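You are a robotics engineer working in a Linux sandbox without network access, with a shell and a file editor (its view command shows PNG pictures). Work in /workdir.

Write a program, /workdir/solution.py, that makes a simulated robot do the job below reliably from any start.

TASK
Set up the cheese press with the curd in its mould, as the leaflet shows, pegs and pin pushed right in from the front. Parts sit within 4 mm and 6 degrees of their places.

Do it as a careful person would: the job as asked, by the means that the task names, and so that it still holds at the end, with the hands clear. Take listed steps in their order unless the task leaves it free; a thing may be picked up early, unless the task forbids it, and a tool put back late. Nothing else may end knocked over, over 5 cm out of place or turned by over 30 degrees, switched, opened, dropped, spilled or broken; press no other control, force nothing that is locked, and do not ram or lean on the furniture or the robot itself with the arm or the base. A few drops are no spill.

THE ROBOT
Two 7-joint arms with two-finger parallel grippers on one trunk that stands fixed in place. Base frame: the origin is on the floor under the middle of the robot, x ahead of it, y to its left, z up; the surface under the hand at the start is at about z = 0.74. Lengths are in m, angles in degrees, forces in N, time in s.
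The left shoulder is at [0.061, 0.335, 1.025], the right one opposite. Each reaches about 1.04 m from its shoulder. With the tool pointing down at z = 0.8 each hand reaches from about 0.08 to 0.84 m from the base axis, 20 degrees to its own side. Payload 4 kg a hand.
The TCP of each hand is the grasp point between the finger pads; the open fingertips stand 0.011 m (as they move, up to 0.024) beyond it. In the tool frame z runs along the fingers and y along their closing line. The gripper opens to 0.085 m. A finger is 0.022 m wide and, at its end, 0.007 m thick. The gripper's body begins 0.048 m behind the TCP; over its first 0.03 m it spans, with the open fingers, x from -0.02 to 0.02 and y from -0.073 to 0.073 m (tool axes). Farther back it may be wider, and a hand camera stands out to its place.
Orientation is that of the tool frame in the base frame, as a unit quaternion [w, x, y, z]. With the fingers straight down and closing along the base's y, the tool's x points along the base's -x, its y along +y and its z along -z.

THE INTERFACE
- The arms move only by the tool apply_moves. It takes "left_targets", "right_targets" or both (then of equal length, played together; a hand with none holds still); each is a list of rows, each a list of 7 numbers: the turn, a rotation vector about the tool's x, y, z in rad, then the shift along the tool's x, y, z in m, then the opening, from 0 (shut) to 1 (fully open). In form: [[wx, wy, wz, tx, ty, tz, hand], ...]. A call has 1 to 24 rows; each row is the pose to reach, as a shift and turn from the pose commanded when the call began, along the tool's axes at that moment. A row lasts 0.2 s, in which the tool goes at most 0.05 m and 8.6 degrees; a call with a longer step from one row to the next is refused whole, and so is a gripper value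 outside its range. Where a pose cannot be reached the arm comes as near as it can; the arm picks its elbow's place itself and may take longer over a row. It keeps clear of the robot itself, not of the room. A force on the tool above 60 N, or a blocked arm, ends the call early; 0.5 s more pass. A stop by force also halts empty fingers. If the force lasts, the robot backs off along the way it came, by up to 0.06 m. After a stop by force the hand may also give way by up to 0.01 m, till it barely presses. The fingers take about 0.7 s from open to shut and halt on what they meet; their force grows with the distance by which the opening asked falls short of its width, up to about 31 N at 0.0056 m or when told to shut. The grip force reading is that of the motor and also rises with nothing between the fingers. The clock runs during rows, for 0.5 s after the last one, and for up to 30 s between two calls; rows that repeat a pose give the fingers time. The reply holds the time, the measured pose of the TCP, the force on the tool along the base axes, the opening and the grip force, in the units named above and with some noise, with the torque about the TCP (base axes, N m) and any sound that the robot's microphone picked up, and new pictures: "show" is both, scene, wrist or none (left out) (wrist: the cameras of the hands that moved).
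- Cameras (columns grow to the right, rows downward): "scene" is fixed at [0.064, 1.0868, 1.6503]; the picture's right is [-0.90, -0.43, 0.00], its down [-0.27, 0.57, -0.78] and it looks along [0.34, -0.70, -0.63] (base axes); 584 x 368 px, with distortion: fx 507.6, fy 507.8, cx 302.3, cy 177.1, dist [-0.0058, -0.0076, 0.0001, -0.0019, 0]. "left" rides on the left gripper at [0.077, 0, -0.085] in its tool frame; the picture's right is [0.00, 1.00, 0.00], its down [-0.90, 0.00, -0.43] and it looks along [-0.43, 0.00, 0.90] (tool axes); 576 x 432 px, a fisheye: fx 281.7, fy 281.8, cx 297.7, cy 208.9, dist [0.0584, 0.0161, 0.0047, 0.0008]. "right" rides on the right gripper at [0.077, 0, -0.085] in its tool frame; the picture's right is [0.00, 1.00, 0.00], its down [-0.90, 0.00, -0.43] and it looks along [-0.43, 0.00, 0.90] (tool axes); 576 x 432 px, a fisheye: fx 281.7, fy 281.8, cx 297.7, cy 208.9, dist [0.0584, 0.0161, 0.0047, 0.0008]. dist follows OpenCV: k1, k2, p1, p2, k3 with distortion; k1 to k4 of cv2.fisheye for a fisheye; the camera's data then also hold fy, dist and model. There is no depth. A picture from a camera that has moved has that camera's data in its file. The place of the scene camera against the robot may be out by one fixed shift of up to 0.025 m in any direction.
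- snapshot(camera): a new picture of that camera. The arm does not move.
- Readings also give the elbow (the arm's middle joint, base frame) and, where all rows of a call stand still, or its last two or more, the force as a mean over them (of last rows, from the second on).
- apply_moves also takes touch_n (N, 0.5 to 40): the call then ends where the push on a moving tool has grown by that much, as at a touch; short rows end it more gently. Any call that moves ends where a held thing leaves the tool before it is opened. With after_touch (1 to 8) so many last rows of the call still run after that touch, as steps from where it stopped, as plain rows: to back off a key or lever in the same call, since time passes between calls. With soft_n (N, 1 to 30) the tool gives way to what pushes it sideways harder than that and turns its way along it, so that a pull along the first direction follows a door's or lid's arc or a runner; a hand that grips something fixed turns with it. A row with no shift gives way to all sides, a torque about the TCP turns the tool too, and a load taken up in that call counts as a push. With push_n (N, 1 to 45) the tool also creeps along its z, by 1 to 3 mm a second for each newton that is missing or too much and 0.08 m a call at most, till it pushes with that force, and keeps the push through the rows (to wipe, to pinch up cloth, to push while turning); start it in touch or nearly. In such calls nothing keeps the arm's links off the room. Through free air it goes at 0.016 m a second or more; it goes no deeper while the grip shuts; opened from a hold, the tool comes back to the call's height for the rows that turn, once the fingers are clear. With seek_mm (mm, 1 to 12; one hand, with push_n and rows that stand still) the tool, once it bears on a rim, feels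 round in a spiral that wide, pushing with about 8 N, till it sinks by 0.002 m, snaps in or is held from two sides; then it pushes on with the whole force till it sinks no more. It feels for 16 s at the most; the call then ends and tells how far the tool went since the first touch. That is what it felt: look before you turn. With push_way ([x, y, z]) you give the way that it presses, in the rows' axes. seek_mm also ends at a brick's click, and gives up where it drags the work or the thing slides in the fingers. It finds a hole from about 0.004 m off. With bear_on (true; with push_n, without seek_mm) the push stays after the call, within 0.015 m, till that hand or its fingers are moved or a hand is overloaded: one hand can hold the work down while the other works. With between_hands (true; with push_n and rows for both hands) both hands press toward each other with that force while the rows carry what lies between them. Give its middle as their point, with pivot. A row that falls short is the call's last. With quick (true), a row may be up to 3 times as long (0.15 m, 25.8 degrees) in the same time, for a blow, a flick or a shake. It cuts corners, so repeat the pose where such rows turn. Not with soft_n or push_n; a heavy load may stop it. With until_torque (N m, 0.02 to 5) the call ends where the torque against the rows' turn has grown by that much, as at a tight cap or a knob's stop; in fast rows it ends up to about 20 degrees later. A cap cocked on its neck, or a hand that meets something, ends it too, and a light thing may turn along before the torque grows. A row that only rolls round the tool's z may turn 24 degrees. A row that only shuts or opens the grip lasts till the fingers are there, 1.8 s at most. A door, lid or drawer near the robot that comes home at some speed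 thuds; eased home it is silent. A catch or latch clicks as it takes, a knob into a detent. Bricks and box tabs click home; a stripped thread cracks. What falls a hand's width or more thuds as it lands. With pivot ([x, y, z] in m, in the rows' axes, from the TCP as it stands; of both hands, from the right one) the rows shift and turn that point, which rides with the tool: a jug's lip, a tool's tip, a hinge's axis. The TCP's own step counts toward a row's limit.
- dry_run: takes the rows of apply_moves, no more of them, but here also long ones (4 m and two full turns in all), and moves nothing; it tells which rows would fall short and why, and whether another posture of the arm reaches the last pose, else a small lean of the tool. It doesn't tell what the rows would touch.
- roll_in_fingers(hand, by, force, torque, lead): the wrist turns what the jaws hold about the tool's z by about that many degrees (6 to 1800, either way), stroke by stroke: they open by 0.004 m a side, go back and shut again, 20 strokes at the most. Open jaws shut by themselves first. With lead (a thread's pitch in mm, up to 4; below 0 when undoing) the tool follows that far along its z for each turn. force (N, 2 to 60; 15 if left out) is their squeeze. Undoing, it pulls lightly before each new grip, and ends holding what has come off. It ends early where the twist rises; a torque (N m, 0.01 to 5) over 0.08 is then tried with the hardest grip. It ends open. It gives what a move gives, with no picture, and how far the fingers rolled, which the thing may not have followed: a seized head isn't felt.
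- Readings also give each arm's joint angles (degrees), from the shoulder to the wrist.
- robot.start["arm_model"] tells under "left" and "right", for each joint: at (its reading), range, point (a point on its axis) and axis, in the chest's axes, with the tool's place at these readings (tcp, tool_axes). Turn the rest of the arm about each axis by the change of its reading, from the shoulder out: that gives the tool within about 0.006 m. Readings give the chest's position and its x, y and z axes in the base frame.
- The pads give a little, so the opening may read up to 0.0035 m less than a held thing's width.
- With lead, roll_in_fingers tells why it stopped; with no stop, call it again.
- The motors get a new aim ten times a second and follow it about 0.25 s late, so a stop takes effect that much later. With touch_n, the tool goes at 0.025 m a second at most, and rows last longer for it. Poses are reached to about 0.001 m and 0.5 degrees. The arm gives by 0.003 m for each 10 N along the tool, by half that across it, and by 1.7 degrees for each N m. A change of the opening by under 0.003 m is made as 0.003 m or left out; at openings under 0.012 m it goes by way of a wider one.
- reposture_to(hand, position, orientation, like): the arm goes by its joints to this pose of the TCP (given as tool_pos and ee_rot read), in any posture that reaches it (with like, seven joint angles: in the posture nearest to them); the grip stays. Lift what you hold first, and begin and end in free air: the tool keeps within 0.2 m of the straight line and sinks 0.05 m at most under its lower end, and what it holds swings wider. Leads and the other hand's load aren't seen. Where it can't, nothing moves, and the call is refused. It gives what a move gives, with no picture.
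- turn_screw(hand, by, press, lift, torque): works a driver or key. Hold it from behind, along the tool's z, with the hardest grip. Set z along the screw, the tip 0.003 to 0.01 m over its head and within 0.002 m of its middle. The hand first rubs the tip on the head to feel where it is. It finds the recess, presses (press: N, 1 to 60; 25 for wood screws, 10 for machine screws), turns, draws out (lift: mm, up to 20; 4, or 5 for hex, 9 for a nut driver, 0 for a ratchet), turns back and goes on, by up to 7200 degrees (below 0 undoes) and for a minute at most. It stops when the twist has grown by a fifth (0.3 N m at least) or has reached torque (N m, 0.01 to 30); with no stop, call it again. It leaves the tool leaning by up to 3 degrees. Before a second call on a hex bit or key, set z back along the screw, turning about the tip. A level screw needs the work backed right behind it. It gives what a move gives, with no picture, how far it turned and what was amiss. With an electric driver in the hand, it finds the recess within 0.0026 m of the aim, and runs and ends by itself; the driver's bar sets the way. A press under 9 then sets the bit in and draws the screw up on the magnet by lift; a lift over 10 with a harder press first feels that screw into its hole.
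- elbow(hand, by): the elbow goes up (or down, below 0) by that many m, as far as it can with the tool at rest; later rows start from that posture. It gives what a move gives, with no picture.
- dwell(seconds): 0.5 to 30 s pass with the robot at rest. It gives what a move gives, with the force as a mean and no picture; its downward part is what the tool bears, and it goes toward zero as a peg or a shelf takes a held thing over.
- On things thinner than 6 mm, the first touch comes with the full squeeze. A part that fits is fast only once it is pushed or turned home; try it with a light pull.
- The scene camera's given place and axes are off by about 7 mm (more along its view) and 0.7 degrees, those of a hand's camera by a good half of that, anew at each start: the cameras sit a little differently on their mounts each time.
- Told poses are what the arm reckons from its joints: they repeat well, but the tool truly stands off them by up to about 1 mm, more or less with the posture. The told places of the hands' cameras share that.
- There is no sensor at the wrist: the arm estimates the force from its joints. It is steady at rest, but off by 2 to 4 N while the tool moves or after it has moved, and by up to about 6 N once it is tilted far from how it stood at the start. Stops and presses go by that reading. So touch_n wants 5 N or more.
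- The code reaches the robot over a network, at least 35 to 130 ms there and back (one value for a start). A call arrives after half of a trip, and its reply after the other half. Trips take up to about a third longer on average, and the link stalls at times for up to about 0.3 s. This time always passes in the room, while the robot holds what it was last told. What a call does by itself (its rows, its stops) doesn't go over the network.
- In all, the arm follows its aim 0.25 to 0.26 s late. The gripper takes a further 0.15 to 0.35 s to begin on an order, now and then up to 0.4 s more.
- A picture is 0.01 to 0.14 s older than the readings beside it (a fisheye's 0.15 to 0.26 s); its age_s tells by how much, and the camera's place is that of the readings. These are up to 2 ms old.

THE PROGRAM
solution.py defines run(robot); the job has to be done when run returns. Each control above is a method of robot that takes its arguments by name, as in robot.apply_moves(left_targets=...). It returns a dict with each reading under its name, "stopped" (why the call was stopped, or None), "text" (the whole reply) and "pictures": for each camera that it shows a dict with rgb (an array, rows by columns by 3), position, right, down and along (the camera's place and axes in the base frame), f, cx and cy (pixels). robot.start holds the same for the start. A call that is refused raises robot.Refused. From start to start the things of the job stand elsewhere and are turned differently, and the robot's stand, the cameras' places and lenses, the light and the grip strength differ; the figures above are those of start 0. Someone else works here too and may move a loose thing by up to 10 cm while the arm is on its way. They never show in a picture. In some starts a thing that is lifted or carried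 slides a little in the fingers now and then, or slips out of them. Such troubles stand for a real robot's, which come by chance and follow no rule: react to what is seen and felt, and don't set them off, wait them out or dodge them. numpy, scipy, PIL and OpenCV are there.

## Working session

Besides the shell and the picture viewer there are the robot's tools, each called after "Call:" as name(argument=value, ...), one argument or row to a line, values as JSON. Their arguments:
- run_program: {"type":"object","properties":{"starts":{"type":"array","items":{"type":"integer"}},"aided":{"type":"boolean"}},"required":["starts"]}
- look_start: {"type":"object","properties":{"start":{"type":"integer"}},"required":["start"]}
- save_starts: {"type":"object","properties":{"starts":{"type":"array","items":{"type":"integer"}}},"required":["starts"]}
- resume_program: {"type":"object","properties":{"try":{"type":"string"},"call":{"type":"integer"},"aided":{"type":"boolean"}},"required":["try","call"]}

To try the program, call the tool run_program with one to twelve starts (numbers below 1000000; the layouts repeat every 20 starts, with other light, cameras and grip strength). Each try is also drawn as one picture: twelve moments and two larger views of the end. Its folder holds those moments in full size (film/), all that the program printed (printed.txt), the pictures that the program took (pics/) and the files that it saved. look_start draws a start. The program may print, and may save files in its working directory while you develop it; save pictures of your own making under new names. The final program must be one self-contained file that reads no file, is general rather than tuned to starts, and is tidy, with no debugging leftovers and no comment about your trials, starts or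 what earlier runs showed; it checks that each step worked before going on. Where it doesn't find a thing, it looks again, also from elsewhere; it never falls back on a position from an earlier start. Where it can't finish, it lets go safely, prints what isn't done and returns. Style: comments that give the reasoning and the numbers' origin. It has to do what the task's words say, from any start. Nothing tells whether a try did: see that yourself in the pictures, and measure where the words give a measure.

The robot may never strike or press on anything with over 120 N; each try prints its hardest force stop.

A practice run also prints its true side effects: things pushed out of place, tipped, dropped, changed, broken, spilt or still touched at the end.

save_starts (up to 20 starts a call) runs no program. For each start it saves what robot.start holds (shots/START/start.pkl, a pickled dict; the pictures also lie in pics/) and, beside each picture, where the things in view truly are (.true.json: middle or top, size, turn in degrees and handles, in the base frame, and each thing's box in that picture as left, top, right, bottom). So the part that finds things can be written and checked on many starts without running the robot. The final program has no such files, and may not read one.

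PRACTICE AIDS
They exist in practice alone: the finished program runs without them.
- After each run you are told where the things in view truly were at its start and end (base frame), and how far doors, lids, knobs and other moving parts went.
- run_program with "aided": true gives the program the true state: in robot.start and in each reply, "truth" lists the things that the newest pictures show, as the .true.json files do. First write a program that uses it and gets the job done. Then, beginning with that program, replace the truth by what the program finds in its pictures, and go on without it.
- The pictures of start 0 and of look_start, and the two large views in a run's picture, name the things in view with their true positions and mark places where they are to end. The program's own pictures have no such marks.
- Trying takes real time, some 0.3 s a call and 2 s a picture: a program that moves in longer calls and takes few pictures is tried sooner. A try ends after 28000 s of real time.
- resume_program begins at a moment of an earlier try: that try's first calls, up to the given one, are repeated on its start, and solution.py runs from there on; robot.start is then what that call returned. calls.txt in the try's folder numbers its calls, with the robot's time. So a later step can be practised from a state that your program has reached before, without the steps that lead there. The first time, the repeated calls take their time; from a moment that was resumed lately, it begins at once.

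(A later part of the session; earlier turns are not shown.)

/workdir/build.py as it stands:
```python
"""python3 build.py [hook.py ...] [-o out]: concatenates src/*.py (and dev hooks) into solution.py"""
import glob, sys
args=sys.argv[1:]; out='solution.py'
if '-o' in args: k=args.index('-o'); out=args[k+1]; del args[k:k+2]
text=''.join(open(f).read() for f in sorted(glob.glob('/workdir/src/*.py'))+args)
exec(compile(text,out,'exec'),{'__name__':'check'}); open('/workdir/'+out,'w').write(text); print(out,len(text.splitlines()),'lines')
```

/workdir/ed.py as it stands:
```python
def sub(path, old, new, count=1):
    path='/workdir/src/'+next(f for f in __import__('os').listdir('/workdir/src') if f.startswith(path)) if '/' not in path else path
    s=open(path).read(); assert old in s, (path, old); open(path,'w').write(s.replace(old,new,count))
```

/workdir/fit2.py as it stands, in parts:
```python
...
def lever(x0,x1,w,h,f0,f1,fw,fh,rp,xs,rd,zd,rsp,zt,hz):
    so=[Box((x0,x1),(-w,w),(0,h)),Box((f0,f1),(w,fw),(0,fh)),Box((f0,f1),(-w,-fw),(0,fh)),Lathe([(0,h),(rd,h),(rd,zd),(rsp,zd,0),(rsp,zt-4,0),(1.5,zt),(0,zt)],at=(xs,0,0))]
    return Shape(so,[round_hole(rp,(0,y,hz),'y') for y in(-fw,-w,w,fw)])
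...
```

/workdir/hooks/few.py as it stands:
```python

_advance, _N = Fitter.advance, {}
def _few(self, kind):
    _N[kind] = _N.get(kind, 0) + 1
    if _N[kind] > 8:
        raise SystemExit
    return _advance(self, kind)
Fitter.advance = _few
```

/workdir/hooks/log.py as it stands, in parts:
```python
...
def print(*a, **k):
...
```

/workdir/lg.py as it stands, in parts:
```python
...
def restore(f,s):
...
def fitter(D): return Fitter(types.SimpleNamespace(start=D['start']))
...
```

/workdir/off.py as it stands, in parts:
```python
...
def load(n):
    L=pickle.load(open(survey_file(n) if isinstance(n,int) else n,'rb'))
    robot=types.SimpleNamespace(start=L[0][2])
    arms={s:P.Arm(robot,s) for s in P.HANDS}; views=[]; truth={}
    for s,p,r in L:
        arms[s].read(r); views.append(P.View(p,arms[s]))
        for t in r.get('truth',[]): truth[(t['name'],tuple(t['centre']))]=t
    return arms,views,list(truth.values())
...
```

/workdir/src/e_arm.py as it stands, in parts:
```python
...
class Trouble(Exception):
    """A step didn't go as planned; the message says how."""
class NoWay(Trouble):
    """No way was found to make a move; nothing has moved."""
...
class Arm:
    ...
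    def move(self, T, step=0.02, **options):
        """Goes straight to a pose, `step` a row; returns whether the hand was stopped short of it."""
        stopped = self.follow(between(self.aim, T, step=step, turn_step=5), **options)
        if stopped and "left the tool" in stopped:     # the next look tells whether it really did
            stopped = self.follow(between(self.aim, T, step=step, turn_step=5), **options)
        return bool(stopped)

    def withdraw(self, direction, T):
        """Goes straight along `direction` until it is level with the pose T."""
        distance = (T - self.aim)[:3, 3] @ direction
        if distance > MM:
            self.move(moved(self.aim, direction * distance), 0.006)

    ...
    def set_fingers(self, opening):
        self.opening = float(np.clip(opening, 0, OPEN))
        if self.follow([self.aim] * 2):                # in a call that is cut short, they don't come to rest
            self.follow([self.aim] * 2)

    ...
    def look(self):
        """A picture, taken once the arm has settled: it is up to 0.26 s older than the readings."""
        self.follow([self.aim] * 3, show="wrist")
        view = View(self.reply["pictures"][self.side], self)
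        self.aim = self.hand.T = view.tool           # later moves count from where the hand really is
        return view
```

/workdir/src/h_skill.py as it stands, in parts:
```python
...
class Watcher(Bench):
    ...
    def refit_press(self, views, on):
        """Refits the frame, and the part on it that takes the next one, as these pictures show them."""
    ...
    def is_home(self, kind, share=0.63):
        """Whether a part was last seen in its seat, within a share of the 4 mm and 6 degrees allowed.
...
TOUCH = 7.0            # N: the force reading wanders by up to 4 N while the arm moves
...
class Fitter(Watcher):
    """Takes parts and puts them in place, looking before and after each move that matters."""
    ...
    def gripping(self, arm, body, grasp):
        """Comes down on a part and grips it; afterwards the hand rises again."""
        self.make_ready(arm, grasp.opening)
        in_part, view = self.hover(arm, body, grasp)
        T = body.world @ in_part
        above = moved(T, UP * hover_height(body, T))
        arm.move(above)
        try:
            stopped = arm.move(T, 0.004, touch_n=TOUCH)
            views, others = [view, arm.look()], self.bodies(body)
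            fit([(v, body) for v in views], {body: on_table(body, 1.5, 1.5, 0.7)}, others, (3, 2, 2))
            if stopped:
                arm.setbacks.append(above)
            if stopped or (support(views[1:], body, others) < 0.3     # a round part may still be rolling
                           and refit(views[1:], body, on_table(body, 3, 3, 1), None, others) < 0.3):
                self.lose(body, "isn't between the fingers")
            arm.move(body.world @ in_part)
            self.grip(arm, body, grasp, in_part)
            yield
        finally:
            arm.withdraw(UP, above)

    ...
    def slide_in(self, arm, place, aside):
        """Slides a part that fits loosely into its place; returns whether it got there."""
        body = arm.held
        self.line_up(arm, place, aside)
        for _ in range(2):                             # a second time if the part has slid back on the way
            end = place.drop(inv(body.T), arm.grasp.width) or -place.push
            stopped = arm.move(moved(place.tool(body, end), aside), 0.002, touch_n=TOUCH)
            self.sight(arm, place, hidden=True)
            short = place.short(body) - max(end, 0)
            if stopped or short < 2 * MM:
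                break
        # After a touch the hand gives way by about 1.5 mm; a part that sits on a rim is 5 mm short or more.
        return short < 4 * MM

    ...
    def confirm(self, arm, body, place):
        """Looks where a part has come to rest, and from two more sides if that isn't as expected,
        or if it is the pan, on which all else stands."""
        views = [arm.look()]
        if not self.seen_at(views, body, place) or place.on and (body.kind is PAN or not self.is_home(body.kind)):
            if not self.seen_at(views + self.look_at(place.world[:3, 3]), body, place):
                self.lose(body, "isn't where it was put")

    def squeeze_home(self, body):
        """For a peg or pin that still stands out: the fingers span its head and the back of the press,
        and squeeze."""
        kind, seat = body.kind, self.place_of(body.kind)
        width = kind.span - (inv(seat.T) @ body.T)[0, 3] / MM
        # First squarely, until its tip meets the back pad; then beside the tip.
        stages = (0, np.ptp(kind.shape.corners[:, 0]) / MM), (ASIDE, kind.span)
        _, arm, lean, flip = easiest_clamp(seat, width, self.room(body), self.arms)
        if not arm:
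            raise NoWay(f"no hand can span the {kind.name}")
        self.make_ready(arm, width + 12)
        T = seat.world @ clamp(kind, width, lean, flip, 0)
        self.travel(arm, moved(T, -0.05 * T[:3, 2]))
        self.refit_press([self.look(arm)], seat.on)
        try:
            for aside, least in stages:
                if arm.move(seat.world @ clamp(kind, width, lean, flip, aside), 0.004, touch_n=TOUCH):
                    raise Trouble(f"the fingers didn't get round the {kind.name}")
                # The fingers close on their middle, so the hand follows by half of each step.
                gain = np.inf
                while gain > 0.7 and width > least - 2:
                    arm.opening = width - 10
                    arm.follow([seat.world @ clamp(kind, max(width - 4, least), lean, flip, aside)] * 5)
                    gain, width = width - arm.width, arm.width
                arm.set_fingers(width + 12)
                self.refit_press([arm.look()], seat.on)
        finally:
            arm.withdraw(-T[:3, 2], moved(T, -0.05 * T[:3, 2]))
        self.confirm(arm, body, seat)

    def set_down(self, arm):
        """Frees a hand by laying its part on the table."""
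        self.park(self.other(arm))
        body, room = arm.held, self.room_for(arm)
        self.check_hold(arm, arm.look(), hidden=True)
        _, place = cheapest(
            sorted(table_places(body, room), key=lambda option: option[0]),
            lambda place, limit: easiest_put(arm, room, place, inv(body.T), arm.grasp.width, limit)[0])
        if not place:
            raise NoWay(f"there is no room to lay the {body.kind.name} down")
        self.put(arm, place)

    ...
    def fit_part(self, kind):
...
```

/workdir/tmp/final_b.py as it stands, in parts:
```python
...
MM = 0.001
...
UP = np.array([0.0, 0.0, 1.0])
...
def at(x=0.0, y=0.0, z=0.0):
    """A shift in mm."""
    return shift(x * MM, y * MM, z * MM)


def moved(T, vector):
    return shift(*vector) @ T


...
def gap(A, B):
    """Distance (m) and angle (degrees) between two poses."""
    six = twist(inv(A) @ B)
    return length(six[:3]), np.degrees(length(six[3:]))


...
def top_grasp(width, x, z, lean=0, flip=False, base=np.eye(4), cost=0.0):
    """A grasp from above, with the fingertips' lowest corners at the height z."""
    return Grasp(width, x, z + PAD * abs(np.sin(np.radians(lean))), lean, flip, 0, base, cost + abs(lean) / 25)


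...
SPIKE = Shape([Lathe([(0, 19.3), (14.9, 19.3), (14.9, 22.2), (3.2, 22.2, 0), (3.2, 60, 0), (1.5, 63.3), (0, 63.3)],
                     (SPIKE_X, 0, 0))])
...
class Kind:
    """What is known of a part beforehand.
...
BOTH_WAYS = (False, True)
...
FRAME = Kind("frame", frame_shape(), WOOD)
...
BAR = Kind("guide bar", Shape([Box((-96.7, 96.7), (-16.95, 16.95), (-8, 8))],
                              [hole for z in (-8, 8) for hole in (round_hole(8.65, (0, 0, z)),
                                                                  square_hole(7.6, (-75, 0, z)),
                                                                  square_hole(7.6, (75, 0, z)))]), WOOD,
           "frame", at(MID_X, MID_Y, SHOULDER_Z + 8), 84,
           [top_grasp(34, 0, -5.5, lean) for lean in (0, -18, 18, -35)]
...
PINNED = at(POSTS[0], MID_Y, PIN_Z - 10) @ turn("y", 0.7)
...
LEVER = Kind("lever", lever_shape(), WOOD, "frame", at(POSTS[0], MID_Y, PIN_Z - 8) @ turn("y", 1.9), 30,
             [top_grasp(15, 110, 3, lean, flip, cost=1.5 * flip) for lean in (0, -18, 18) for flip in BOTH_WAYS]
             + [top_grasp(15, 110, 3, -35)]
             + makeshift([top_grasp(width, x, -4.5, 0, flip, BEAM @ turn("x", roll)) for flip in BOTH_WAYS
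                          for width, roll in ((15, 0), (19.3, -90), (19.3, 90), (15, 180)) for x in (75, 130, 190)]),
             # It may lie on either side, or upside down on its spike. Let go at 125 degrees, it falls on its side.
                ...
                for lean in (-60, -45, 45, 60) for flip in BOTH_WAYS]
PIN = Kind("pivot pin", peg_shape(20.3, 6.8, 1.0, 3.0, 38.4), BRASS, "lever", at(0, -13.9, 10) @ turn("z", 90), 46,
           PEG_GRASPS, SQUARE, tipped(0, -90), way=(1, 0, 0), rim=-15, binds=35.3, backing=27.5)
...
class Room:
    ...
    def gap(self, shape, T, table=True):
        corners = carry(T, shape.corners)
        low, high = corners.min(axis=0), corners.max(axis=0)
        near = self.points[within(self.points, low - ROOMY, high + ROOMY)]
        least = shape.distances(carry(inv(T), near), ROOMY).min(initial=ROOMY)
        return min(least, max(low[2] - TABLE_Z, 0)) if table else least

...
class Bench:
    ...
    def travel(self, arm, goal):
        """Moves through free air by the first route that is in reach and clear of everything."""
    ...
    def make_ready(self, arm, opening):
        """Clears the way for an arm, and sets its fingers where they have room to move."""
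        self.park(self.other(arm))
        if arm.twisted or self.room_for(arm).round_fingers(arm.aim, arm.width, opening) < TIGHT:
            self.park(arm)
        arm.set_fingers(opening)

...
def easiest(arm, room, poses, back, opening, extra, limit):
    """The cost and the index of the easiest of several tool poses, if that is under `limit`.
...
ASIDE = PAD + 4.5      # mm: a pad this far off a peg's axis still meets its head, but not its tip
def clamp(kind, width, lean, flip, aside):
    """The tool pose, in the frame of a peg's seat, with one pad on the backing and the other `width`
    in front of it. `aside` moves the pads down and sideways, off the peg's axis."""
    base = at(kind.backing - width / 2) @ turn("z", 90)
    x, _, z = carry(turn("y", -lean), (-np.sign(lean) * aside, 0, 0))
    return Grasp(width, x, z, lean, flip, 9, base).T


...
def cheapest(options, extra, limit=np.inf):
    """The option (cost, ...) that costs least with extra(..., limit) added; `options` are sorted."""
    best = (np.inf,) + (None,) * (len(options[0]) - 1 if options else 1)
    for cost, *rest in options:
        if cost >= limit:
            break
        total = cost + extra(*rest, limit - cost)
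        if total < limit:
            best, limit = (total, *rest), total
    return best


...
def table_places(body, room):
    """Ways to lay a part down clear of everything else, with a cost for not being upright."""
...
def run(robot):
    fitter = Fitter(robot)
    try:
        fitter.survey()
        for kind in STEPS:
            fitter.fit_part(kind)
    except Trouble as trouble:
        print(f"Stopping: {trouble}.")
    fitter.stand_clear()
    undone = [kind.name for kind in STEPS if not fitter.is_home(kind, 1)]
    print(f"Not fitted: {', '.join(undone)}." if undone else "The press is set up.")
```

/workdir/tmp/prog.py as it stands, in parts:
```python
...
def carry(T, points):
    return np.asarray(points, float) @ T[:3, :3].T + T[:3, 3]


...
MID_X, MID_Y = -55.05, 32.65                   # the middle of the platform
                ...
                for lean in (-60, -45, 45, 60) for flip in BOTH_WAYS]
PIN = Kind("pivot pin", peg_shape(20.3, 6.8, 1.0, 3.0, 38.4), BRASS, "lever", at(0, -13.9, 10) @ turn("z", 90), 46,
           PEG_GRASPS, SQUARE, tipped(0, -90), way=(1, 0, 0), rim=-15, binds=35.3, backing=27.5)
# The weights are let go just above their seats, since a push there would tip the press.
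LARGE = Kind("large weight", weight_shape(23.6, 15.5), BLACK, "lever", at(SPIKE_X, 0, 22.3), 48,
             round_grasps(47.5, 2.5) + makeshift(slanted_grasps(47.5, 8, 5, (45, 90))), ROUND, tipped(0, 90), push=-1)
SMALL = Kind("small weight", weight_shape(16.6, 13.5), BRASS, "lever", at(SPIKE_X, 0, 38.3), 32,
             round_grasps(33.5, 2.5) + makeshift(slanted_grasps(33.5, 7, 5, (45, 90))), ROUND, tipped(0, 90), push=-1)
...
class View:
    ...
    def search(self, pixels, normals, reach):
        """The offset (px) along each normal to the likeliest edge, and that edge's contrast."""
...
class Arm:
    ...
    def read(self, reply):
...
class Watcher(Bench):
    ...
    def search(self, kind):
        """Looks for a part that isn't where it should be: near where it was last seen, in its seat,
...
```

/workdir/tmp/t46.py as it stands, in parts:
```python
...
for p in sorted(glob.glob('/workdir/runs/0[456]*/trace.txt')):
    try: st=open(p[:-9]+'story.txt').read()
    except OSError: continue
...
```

View /workdir/runs/062_start175/film.png

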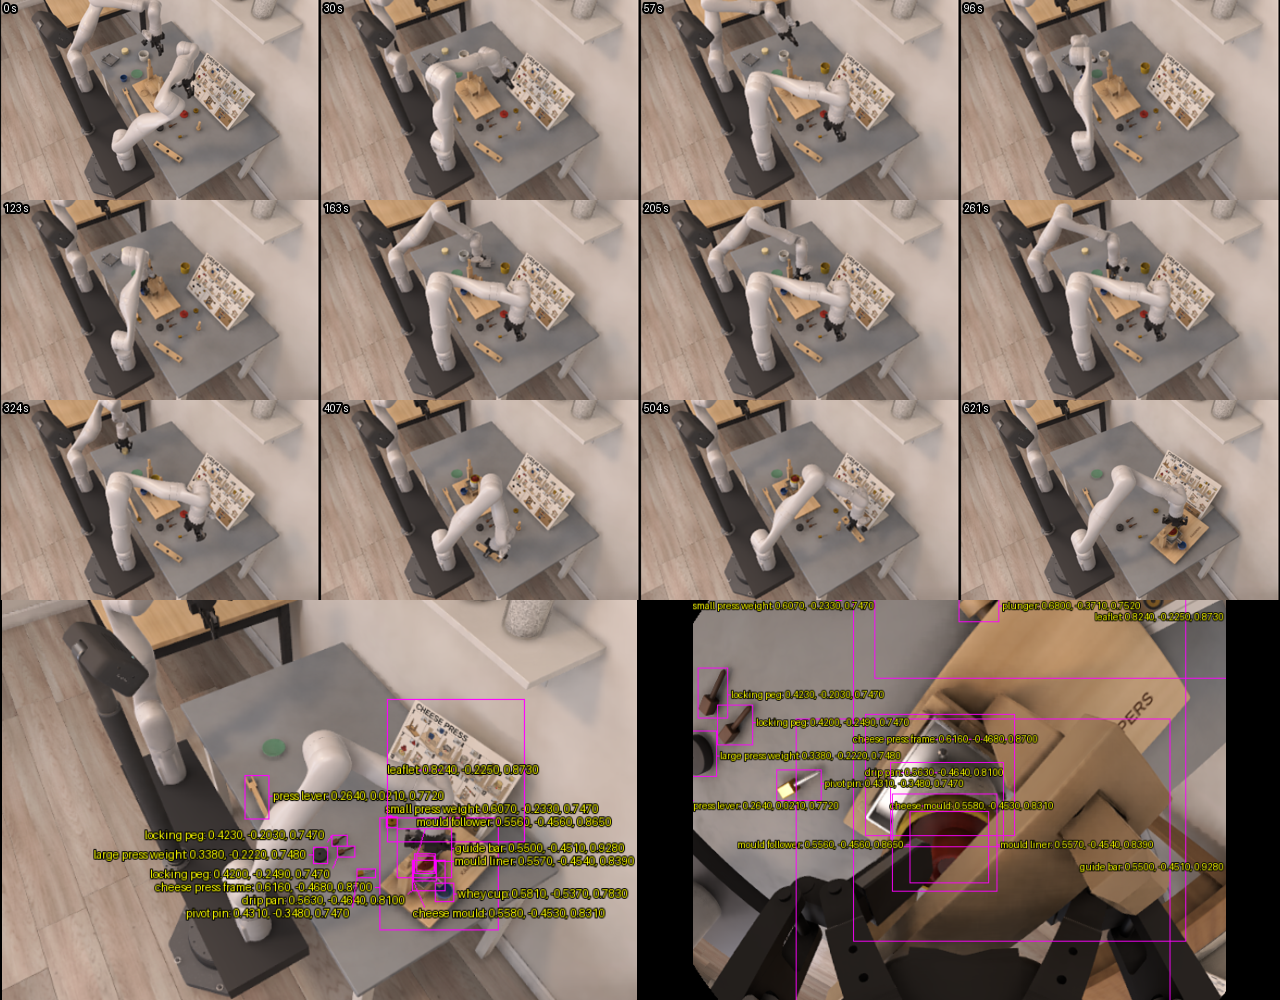

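```bash
cd /workdir; ls runs/062_start175/pics | grep png | tail -42 | tr '\n' ' '; cat > tmp/sheet.py <<'E'
import sys,cv2,numpy as np,json,glob
run=glob.glob('/workdir/runs/'+sys.argv[1]+'*')[0]; ims=[]
for n in sys.argv[2:]:
    p=glob.glob(f'{run}/pics/{n}_*.png')[0]; im=cv2.imread(p); d=json.load(open(p[:-3]+'json'))
    cv2.putText(im,n+' '+' '.join(f'{x*1e3:.0f}' for x in d['position']),(4,16),0,0.55,(255,255,0),1); ims.append(im)
while len(ims)%3: ims.append(0*ims[0])
cv2.imwrite('/workdir/tmp/a.png',np.vstack([np.hstack(ims[i:i+3]) for i in range(0,len(ims),3)]))
E
python3 tmp/sheet.py 062_start175 246 248 257 272 314 318 320 324 327
```

```text
193_left.png 200_left.png 204_left.png 206_left.png 210_left.png 213_left.png 219_right.png 223_right.png 227_right.png 231_right.png 233_right.png 237_right.png 240_right.png 245_right.png 248_right.png 253_right.png 257_right.png 259_right.png 262_right.png 266_right.png 269_right.png 272_right.png 275_right.png 278_right.png 282_right.png 285_right.png 287_right.png 290_right.png 292_right.png 297_right.png 300_right.png 303_right.png 306_right.png 309_right.png 314_right.png 318_right.png 320_right.png 324_right.png 327_right.png 366_right.png 369_right.png 372_right.png Traceback (most recent call last):
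  File "/workdir/tmp/sheet.py", line 4, in <module>
    p=glob.glob(f'{run}/pics/{n}_*.png')[0]; im=cv2.imread(p); d=json.load(open(p[:-3]+'json'))
      ~~~~~~~~~~~~~~~~~~~~~~~~~~~~~~~~~~^^^
IndexError: list index out of range
```

```bash
cd /workdir; python3 tmp/sheet.py 062_start175 253 257 259 262 266 269 314 318 320 324 327 366; cat runs/062_start175/pics/262_right.json | head -c 600
```

```text
{"position": [0.4751, -0.0446, 1.0457], "right": [-0.9999, -0.0164, -0.0003], "down": [-0.0121, 0.7281, 0.6855], "along": [-0.011, 0.6854, -0.7282], "f": 281.7, "cx": 297.7, "cy": 208.9, "fy": 281.8, "dist": [0.0584, 0.0161, 0.0047, 0.0008], "model": "fisheye", "age_s": 0.202}
```

View /workdir/tmp/a.png

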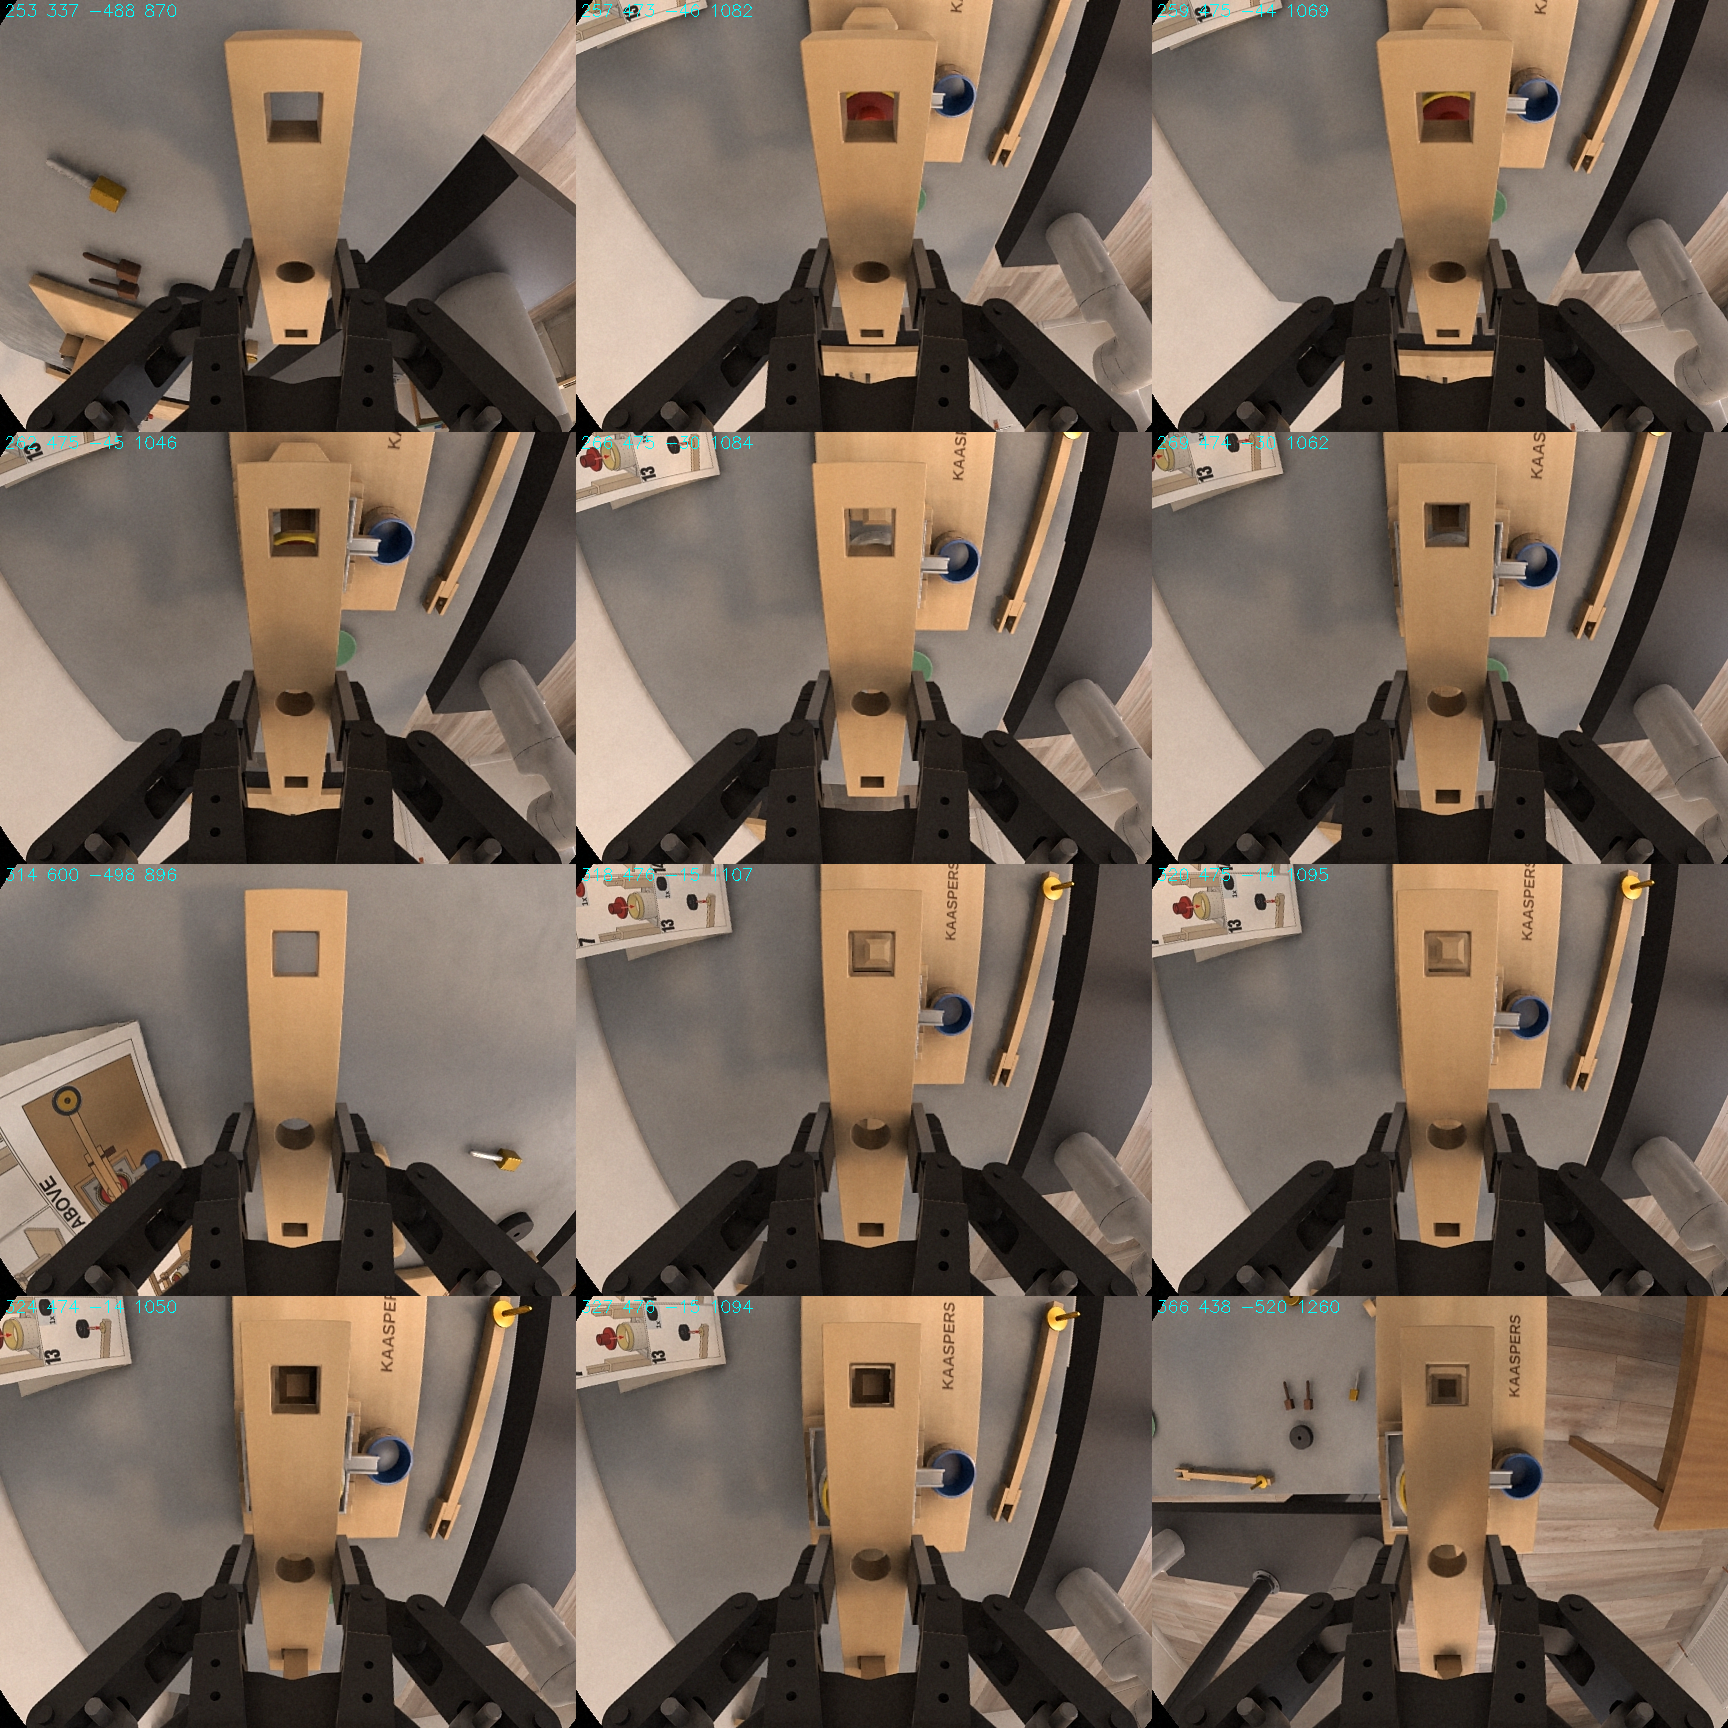

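```bash
cd /workdir; ls runs/062_start190/pics | grep png | tail -62 | tr '\n' ' '; python3 tmp/sheet.py 062_start190 $(ls runs/062_start190/pics | grep png | tail -33 | head -21 | awk 'NR%2==1||NR==20' | cut -c1-3)
```

```text
399_right.png 402_right.png 406_right.png 413_left.png 416_left.png 420_left.png 424_left.png 427_left.png 431_left.png 434_left.png 438_left.png 441_left.png 445_left.png 449_left.png 451_left.png 454_left.png 457_left.png 462_left.png 466_left.png 470_left.png 475_left.png 491_left.png 505_left.png 508_left.png 523_left.png 526_left.png 539_left.png 542_left.png 556_left.png 559_left.png 573_left.png 579_left.png 583_left.png 586_left.png 589_left.png 595_left.png 598_left.png 602_left.png 606_left.png 618_left.png 620_left.png 633_left.png 644_left.png 658_left.png 666_left.png 669_left.png 673_left.png 678_left.png 683_left.png 688_left.png 693_left.png 699_left.png 704_left.png 709_left.png 714_left.png 719_left.png 724_left.png 730_left.png 735_left.png 740_left.png 745_left.png 750_left.png 
```

View /workdir/tmp/a.png

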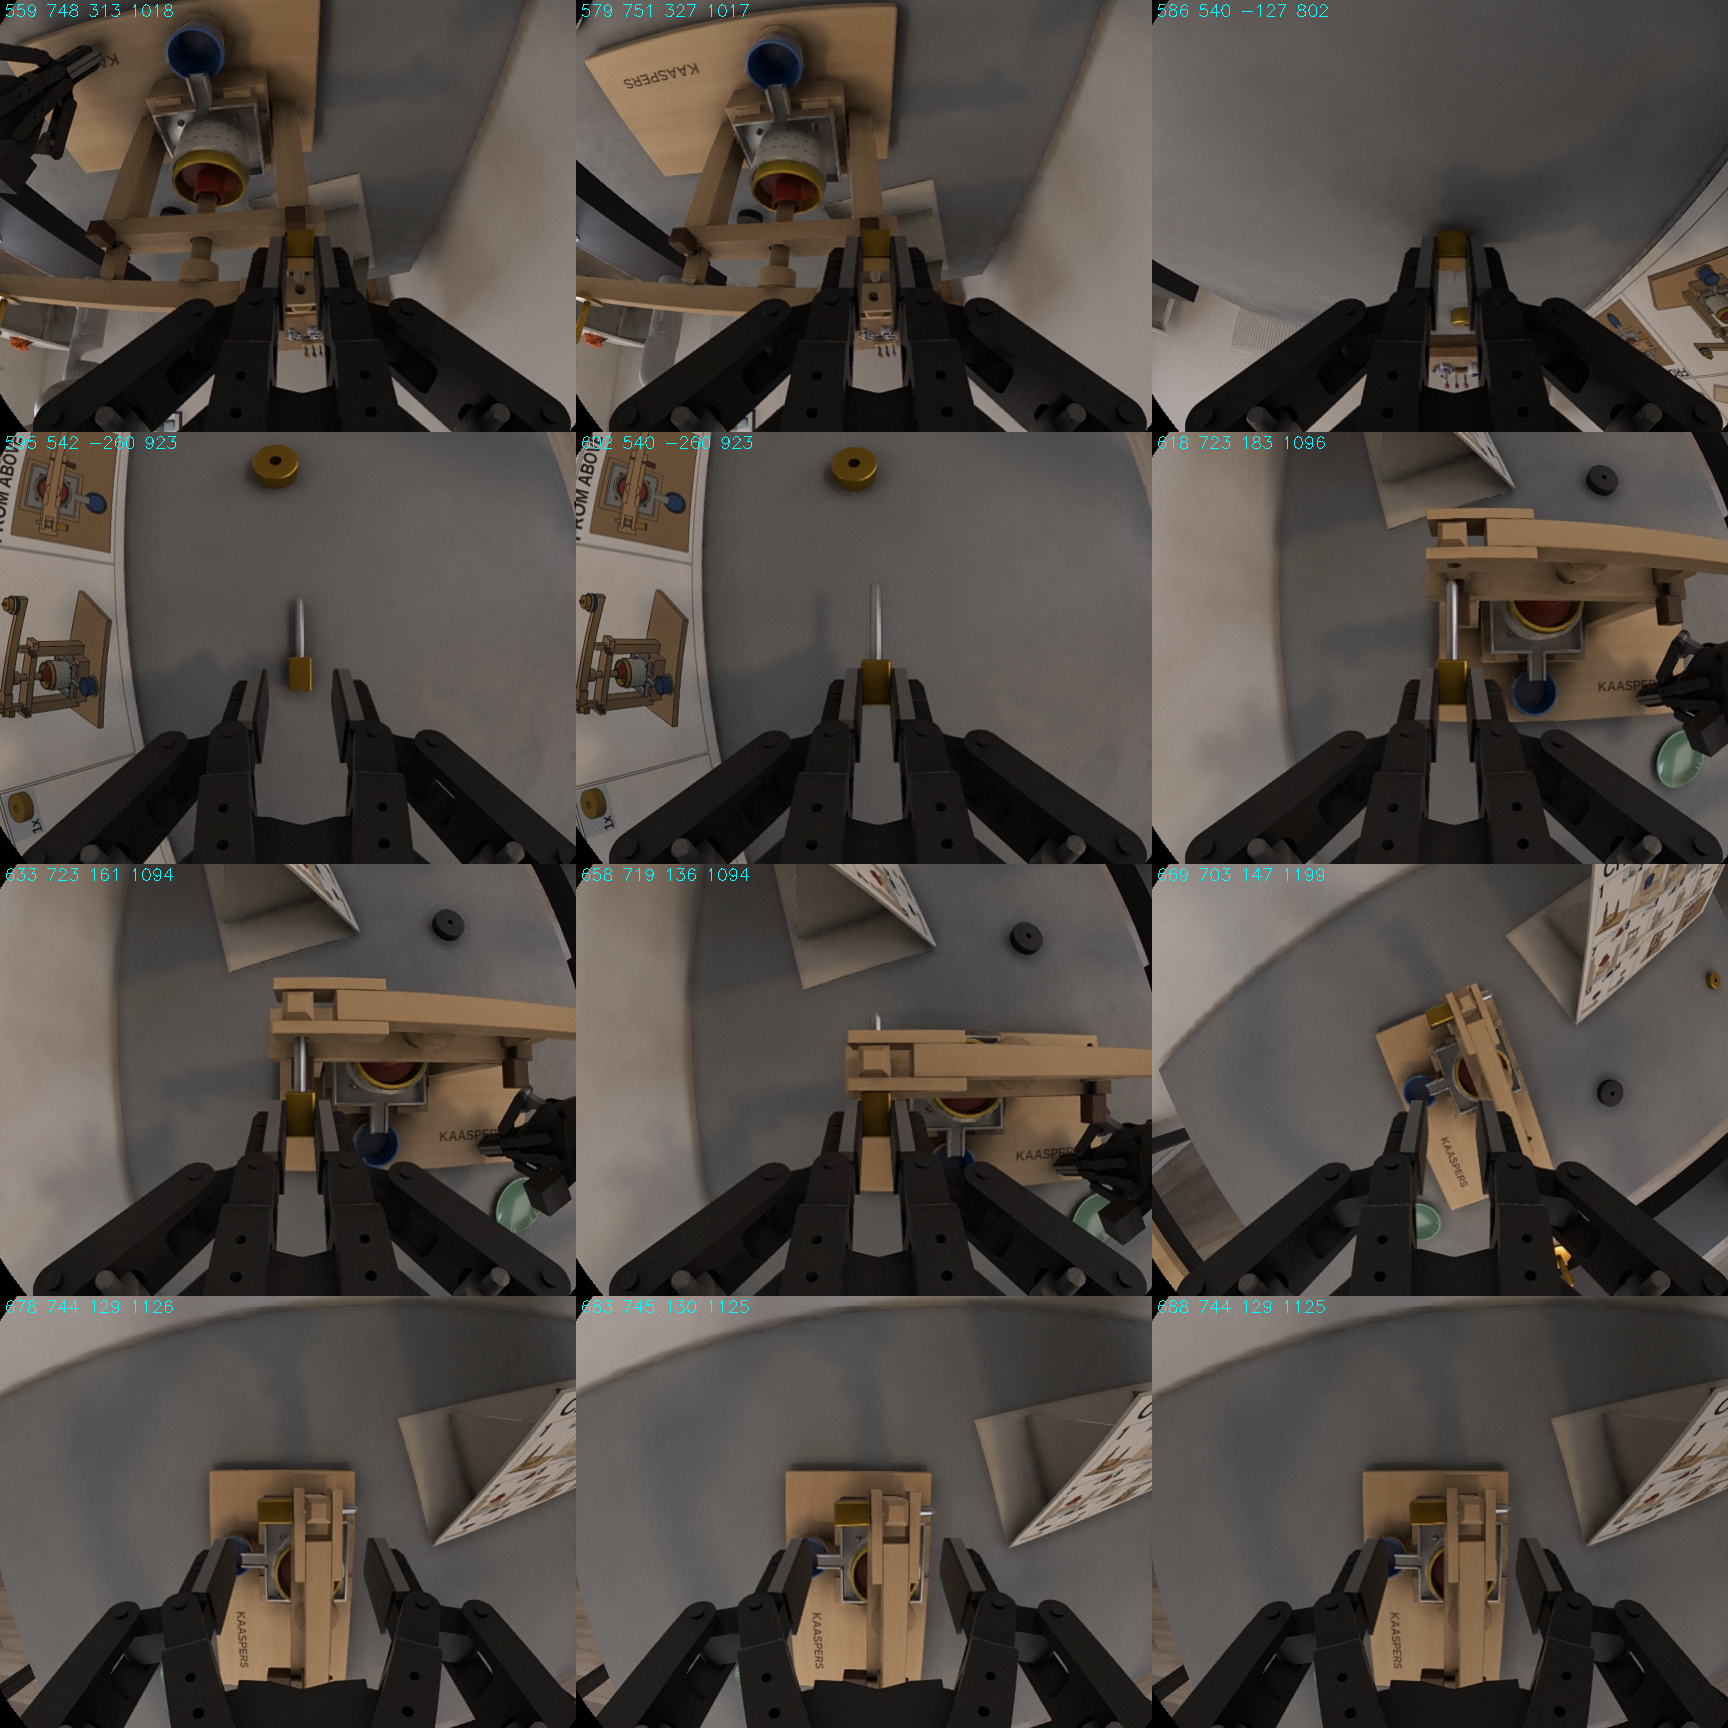

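```bash
cd /workdir; export OMP_NUM_THREADS=1 OPENBLAS_NUM_THREADS=1 PYTHONPATH=$PYTHONPATH:/workdir:/workdir/tmp; python3 build.py >/dev/null; cat > tmp/t47.py <<'E'
from off import *
from prog import *
import pickle
np.set_printoptions(precision=1,suppress=True,linewidth=200)
for p in sorted(glob.glob('/workdir/runs/0[45]*/log.pkl'))[-34:]:
    D=pickle.load(open(p,'rb')); out=[]
    for name in ('pivot pin','large weight','small weight',None):
        s=D['marks'].get(name,(0,None))[1] if name else D['end']
        if s and 'lever' in s['things'] and s['things']['lever'][1]=='frame':
            T=s['things']['lever'][0]; out.append(f"{carry(T,(0.27,0,0))[1]*1e3-MID_Y:5.1f}/{T[1,3]*1e3-MID_Y:4.1f}")
    st=open(p[:-7]+'story.txt').read(); import re
    m=re.search(r"\[guide bar.*?\] (.*)",st); q=re.search(r"\[pivot pin.*?\] (\w+)",st)
    print(p[14:-8].replace('_start',':'),' '.join(out),'| pin',q and q.group(1),'| bar',m and m.group(1)[:100])
E
python3 tmp/t47.py
```

```text
Traceback (most recent call last):
  File "/workdir/tmp/t47.py", line 11, in <module>
    st=open(p[:-7]+'story.txt').read(); import re
       ~~~~^^^^^^^^^^^^^^^^^^^^
FileNotFoundError: [Errno 2] No such file or directory: '/workdir/runs/049_start66/story.txt'
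```

```bash
cd /workdir; export OMP_NUM_THREADS=1 OPENBLAS_NUM_THREADS=1 PYTHONPATH=$PYTHONPATH:/workdir:/workdir/tmp; sed -i "s#st=open(p\[:-7\]+'story.txt').read()#st=open(p[:-7]+'story.txt').read() if glob.glob(p[:-7]+'story.txt') else ''#; s/\[-34:\]/[-44:]/" tmp/t47.py; python3 tmp/t47.py
```

```text
045:55   1.0/-0.2  -0.6/ 0.1  -1.1/ 0.1  -0.8/ 0.0 | pin None | bar None
045:56  -0.5/-0.1  -2.2/ 0.1  -1.1/ 0.1  -0.9/ 0.2 | pin None | bar None
045:57  -1.1/-0.1  -1.1/-0.1 | pin None | bar None
046:57  -1.1/-0.1  -0.3/ 0.1 | pin None | bar None
047:50  -0.0/ 0.6  -0.4/-0.2  -0.4/-0.0   0.0/ 0.6 | pin None | bar None
048:51  | pin None | bar None
049:60  -0.1/-0.0   0.1/ 0.3  -0.3/ 0.2  -0.3/ 0.2 | pin None | bar None
049:61  -0.2/ 0.3   1.6/ 0.4   4.2/ 0.3   4.2/ 0.2 | pin None | bar None
049:64   1.9/ 0.2  -0.6/ 0.2  -0.1/ 0.1  -0.4/ 0.1 | pin None | bar None
049:65   0.9/ 0.2   0.3/ 0.0   0.0/-0.1   0.3/-0.0 | pin None | bar None
049:66  -2.1/ 0.0   0.1/ 0.0  -0.1/ 0.0  -0.1/ 0.0 | pin None | bar None
049:68  -1.5/ 0.2  -0.9/ 0.6  -0.7/ 0.5  -0.6/ 0.4 | pin None | bar None
049:78   0.0/ 0.6   0.0/ 0.1   0.6/ 0.2   0.5/ 0.2 | pin None | bar None
049:79   0.6/-0.7   1.5/ 0.1   1.5/-0.0   1.5/-0.0 | pin None | bar None
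050:82  | pin None | bar r2 in:0.6 seen-NOT(0.3 0.2 0.3 0 0 0.1)0.82/0.00 seen(0.4 0.2 0.2 0.3 0 0.1)0.75/0.76 
050:83  -0.1/-0.1  -4.6/-0.1   0.7/ 1.3   0.1/ 1.3 | pin l2 | bar l0 in:0.2 seen-NOT(-0.7 0 0 0 0 -0.3)0.73/0.00 seen(-0.9 0 0.1 0.5 0 -0.3)0.73/0.73 
050:87  | pin None | bar r0 in:-0.0 seen-NOT(0.2 0.6 -0.1 0 0.1 0.2)0.83/0.00 seen(0.1 0.7 0 0 -0.1 0.2)0.72/0.81 
050:89  -0.6/ 0.4  -1.2/ 0.1  -0.5/ 0.2  -0.5/ 0.1 | pin l1 | bar l2 L57SLID(0.2 0 2.3 0 0.3 0.1)0.72 in:-0.2 seen(0.1 -0.1 0.3 0 -0.1 -0.5)0.72/0.77 
050:92  | pin None | bar l2 DROP[ 361.7 -220.4  994.9] Trying again: the left arm was stopped on its way: the held thing left
050:93  | pin None | bar r2 in:0.1 seen(0.6 0.6 -0.2 0 0 -0.1)0.80/0.62 
050:95  | pin None | bar None
050:96  | pin None | bar None
051:82  | pin None | bar r2 in:0.3 seen-NOT(-0.5 -0.1 0.3 0 0.1 -0.1)0.83/0.00 seen(-0.1 -0.2 -0.1 0.2 0.1 -0.1)0.75/0.77 
051:87   0.9/ 0.0  -2.2/ 0.0   0.2/ 0.6   0.1/ 0.6 | pin r11 | bar r0 in:0.2 seen-NOT(0.2 -0.5 -0.2 0.1 0.1 0)0.79/0.00 seen(0.2 -0.4 -0.1 0.3 0 0)0.71/0.85 
051:92  | pin None | bar l2 in:0.4 seen(0.1 -0.3 0.5 0 0 -0.1)0.77/0.77 
051:93  | pin None | bar r2 in:0.1 seen(-0.1 0.1 -0.5 0 0.4 0.3)0.79/0.50 
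051:95  | pin None | bar r2 DROP[ 377.8 -183.7  939.1] Trying again: the right arm was stopped on its way: the held thing lef
051:96  -0.9/ 0.1 | pin r11 | bar r0 in:0.3 seen-NOT(0 -0.1 0.3 0 0.1 0.3)0.70/0.00 seen(-0.4 0.1 0.3 -0.2 -0.4 0.3)0.64/0.83 
052:82   0.1/-0.2 | pin None | bar None
053:87   0.2/ 0.1 | pin None | bar None
054:92   0.5/-0.5 | pin None | bar None
055:93  -0.7/ 0.3 | pin None | bar None
056:95  -1.3/ 0.5 | pin None | bar None
057:101   0.2/ 0.2   3.5/ 0.3   4.5/ 0.3   4.1/ 0.2 | pin l4 | bar r2 in:0.2 seen-NOT(-0.3 -0.4 0.2 0.1 0 -0.1)0.83/0.00 seen(0.1 -0.4 -0.3 0.3 0.1 0)0.74/0.84 
057:103   0.3/ 0.7  -0.1/ 0.4  -0.7/ 0.1  -0.9/-0.0 | pin l2 | bar l0 DROP[ 419.1 -151.3  885.9] Trying again: the left arm was stopped on its way: the held thing left
057:104   0.2/ 0.3   4.1/ 0.4   5.5/ 0.3   5.5/ 0.2 | pin r0 | bar r2 DROP[ 416.2 -343.8  903.2] Trying again: the right arm was stopped on its way: the held thing lef
057:106  -0.6/ 0.6   0.3/ 0.1   0.3/ 0.1   0.8/-0.0 | pin l2 | bar l2 DROP[ 373.7 -226.6  905.4] Trying again: the left arm was stopped on its way: the held thing left
057:109  | pin None | bar None
057:110  -1.4/-0.0  -2.5/-0.0 | pin l1 | bar l0 DROP[ 411.3 -116.8  870.8] Trying again: the left arm was stopped on its way: the held thing left
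057:111  -0.6/-0.3  -1.2/ 0.2  -0.3/ 0.3  -0.4/ 0.4 | pin l2 | bar l1 in:-0.3 seen-NOT(-0.5 0.4 -0.2 0 0.2 -0.1)0.76/0.00 seen(-0.6 0.6 0.1 -0.1 0 0)0.65/0.77 
057:114   0.7/-0.2  -0.1/ 0.1   0.9/-0.2   0.4/ 0.4 | pin l2 | bar r2 DROP[ 393.2 -459.9  887.5] Trying again: the right arm was stopped on its way: the held thing lef
059:150  -0.1/-0.0  -0.5/-0.4   0.0/-0.3   0.0/-0.1 | pin l2 | bar l0 in:-0.1 seen-NOT(-0.3 0.4 0.4 0 0.2 0)0.79/0.00 seen(-0.3 0.4 0 -0.5 0.2 0)0.73/0.84 
059:153  -1.6/-0.3  -0.4/ 0.1   0.4/ 0.2   0.6/ 0.2 | pin r0 | bar r2 in:0.1 seen(0.8 0.3 -0.3 0 0 -0.1)0.82/0.50 
059:170  -0.2/ 0.2  -1.1/-0.5  -0.7/-0.4  -0.7/-0.4 | pin l2 | bar l0 L55SLID(0.1 0 3.2 0 0 0)0.64 in:0.7 seen-NOT(-0.3 0.4 0.3 -0.1 0 0)0.78/0.00 seen(-0.3 0.4 0 -0.2
```

```bash
cd /workdir; export OMP_NUM_THREADS=1 OPENBLAS_NUM_THREADS=1 PYTHONPATH=$PYTHONPATH:/workdir:/workdir/tmp; cat > tmp/e5.py <<'E'
from ed import sub
sub('h', '''        # First squarely, until its tip meets the back pad; then beside the tip.
        stages = (0, np.ptp(kind.shape.corners[:, 0]) / MM), (ASIDE, kind.span)
''','''        # First squarely, until its tip comes out at the back; then beside the tip.
        whole = np.ptp(kind.shape.corners[:, 0]) / MM
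        stages = [(0, whole)] * int(width > whole) + [(ASIDE, kind.span)]
''')
sub('h', '''        T = seat.world @ clamp(kind, width, lean, flip, 0)
        self.travel(arm, moved(T, -0.05 * T[:3, 2]))
''','''        above = seat.world @ clamp(kind, width, lean, flip, stages[0][0]) @ at(z=-50)
        self.travel(arm, above)
''')
sub('h', '''                    raise Trouble(f"the fingers didn't get round the {kind.name}")
''','''                    arm.setbacks.append(above)
                    break
''')
sub('h', '''            arm.withdraw(-T[:3, 2], moved(T, -0.05 * T[:3, 2]))
        self.confirm(arm, body, seat)
''','''            arm.withdraw(-above[:3, 2], above)
        self.confirm(arm, body, seat)

    def centre_lever(self, lever):
        """Shuts the fingers on the beam where it ought to be, and opens them again."""
        frame, room, lift = self.things[FRAME], self.room(), UP * 0.05
        _, arm, grasp = cheapest([(grasp.cost, arm, grasp) for grasp in CENTRING for arm in self.arms],
                                 lambda arm, grasp, limit: easiest(arm, room, (frame.world @ grasp.T)[None], lift,
                                                                   grasp.opening, 0, limit)[0])
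        if not arm:
            raise NoWay("no hand can get at the lever")
        self.make_ready(arm, grasp.opening)
        self.travel(arm, moved(frame.world @ grasp.T, lift))
        self.refit_press([self.look(arm)], lever)
        above = moved(frame.world @ grasp.T, lift)
        arm.move(above)
        if arm.move(frame.world @ grasp.T, 0.004, touch_n=TOUCH):
            arm.setbacks.append(above)
        else:
            arm.set_fingers(grasp.width - 3)
            arm.set_fingers(grasp.opening)
            lever.T = PINNED
        arm.withdraw(UP, above)
        self.refit_press([arm.look()], lever)

    def keep_lever_straight(self):
        """Even when pinned, the lever can swing sideways by a degree, which takes the weights 5 mm out of place."""
        for _ in range(3 if self.is_home(PIN, 1) else 0):
            if abs(carry(self.things[LEVER].T, SPIKE.middle)[1] / MM - MID_Y) > 2:
                with suppress(Trouble):
                    self.centre_lever(self.things[LEVER])
''')
sub('b', '''PIN = Kind("pivot pin"''','''# In the frame's axes, where the beam ought to be; far from the pivot, the hand's own error counts least.
CENTRING = [top_grasp(15, x, 3, lean, flip, PINNED, (200 - x) / 50)
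            for x in (200, 140) for lean in (0, -18, 18) for flip in BOTH_WAYS]
PIN = Kind("pivot pin"''')
sub('g', '''    """The option (cost, ...) that costs least with extra(..., limit) added; `options` are sorted."""
    best = (np.inf,) + (None,) * (len(options[0]) - 1 if options else 1)
    for cost, *rest in options:
''','''    """The option (cost, ...) that costs least with extra(..., limit) added."""
    best = (np.inf,) + (None,) * (len(options[0]) - 1 if options else 1)
    for cost, *rest in sorted(options, key=lambda option: option[0]):
''')
sub('h', '''            sorted(table_places(body, room), key=lambda option: option[0]),
''','''            list(table_places(body, room)),
''')
sub('i', '''            fitter.fit_part(kind)
''','''            fitter.fit_part(kind)
            fitter.keep_lever_straight()
''')
sub('h', '''        # After a touch the hand''','''        # A bar that sticks on both posts (the short one rises 49 mm) is cocked by the hand.
        # Let go, it slides home; drawn back, it would lift the press.
        if body.kind is BAR and place.on and gap(place.world, body.world)[1] < 5:
            return short < 44 * MM
        # After a touch the hand''')
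E
python3 tmp/e5.py; cat >> hooks/log.py <<'E'


_centre = Fitter.centre_lever
def _dcentre(self, lever):
    off = lambda: carry(lever.T, SPIKE.middle)[1] / MM - MID_Y
    print(f'CENTRE@L{len(_LOG)} {off():.1f}', end=' '); _centre(self, lever); print(f'> {off():.1f}', end=' ')
Fitter.centre_lever = _dcentre
E
python3 build.py hooks/log.py hooks/few.py; awk 'length>120' src/*.py; cat > tmp/t48.py <<'E'
from lg import *
import pickle
for p in sorted(glob.glob('/workdir/runs/0[45]*/log.pkl')):
    D=pickle.load(open(p,'rb')); s=D['end']
    if 'small weight' in s['things'] and s['things']['small weight'][1]=='lever':
        f=fitter(D); restore(f,s); frame,room=f.things[FRAME],f.room()
        c,arm,g=cheapest([(grasp.cost, arm, grasp) for grasp in CENTRING for arm in f.arms],lambda arm, grasp, limit: easiest(arm, room, (frame.world @ grasp.T)[None], UP*0.05,grasp.opening, 0, limit)[0])
        print(p[14:-8],round(c,1),arm and arm.side,g and CENTRING.index(g),end=' | ')
E
python3 tmp/t48.py
```

```text
solution.py 2297 linesTraceback (most recent call last):
  File "/workdir/tmp/t48.py", line 6, in <module>
    f=fitter(D); restore(f,s); frame,room=f.things[FRAME],f.room()
  File "/workdir/lg.py", line 20, in fitter
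    def fitter(D): return Fitter(types.SimpleNamespace(start=D['start']))
                          ~~~~~~^^^^^^^^^^^^^^^^^^^^^^^^^^^^^^^^^^^^^^^^^
  File "/workdir/tmp/prog.py", line 1197, in __init__
    self.first_views = [View(robot.start["pictures"][arm.side], arm) for arm in self.arms]
                        ~~~~^^^^^^^^^^^^^^^^^^^^^^^^^^^^^^^^^^^^^^^^
  File "/workdir/tmp/prog.py", line 596, in __init__
    grey = image.mean(axis=2, keepdims=True)
    rcount = _count_reduce_items(arr, axis, keepdims=keepdims, where=where)
    items *= arr.shape[mu.normalize_axis_index(ax, arr.ndim)]
                       ~~~~~~~~~~~~~~~~~~~~~~~^^^^^^^^^^^^^^
numpy.exceptions.AxisError: axis 2 is out of bounds for array of dimension 1
```

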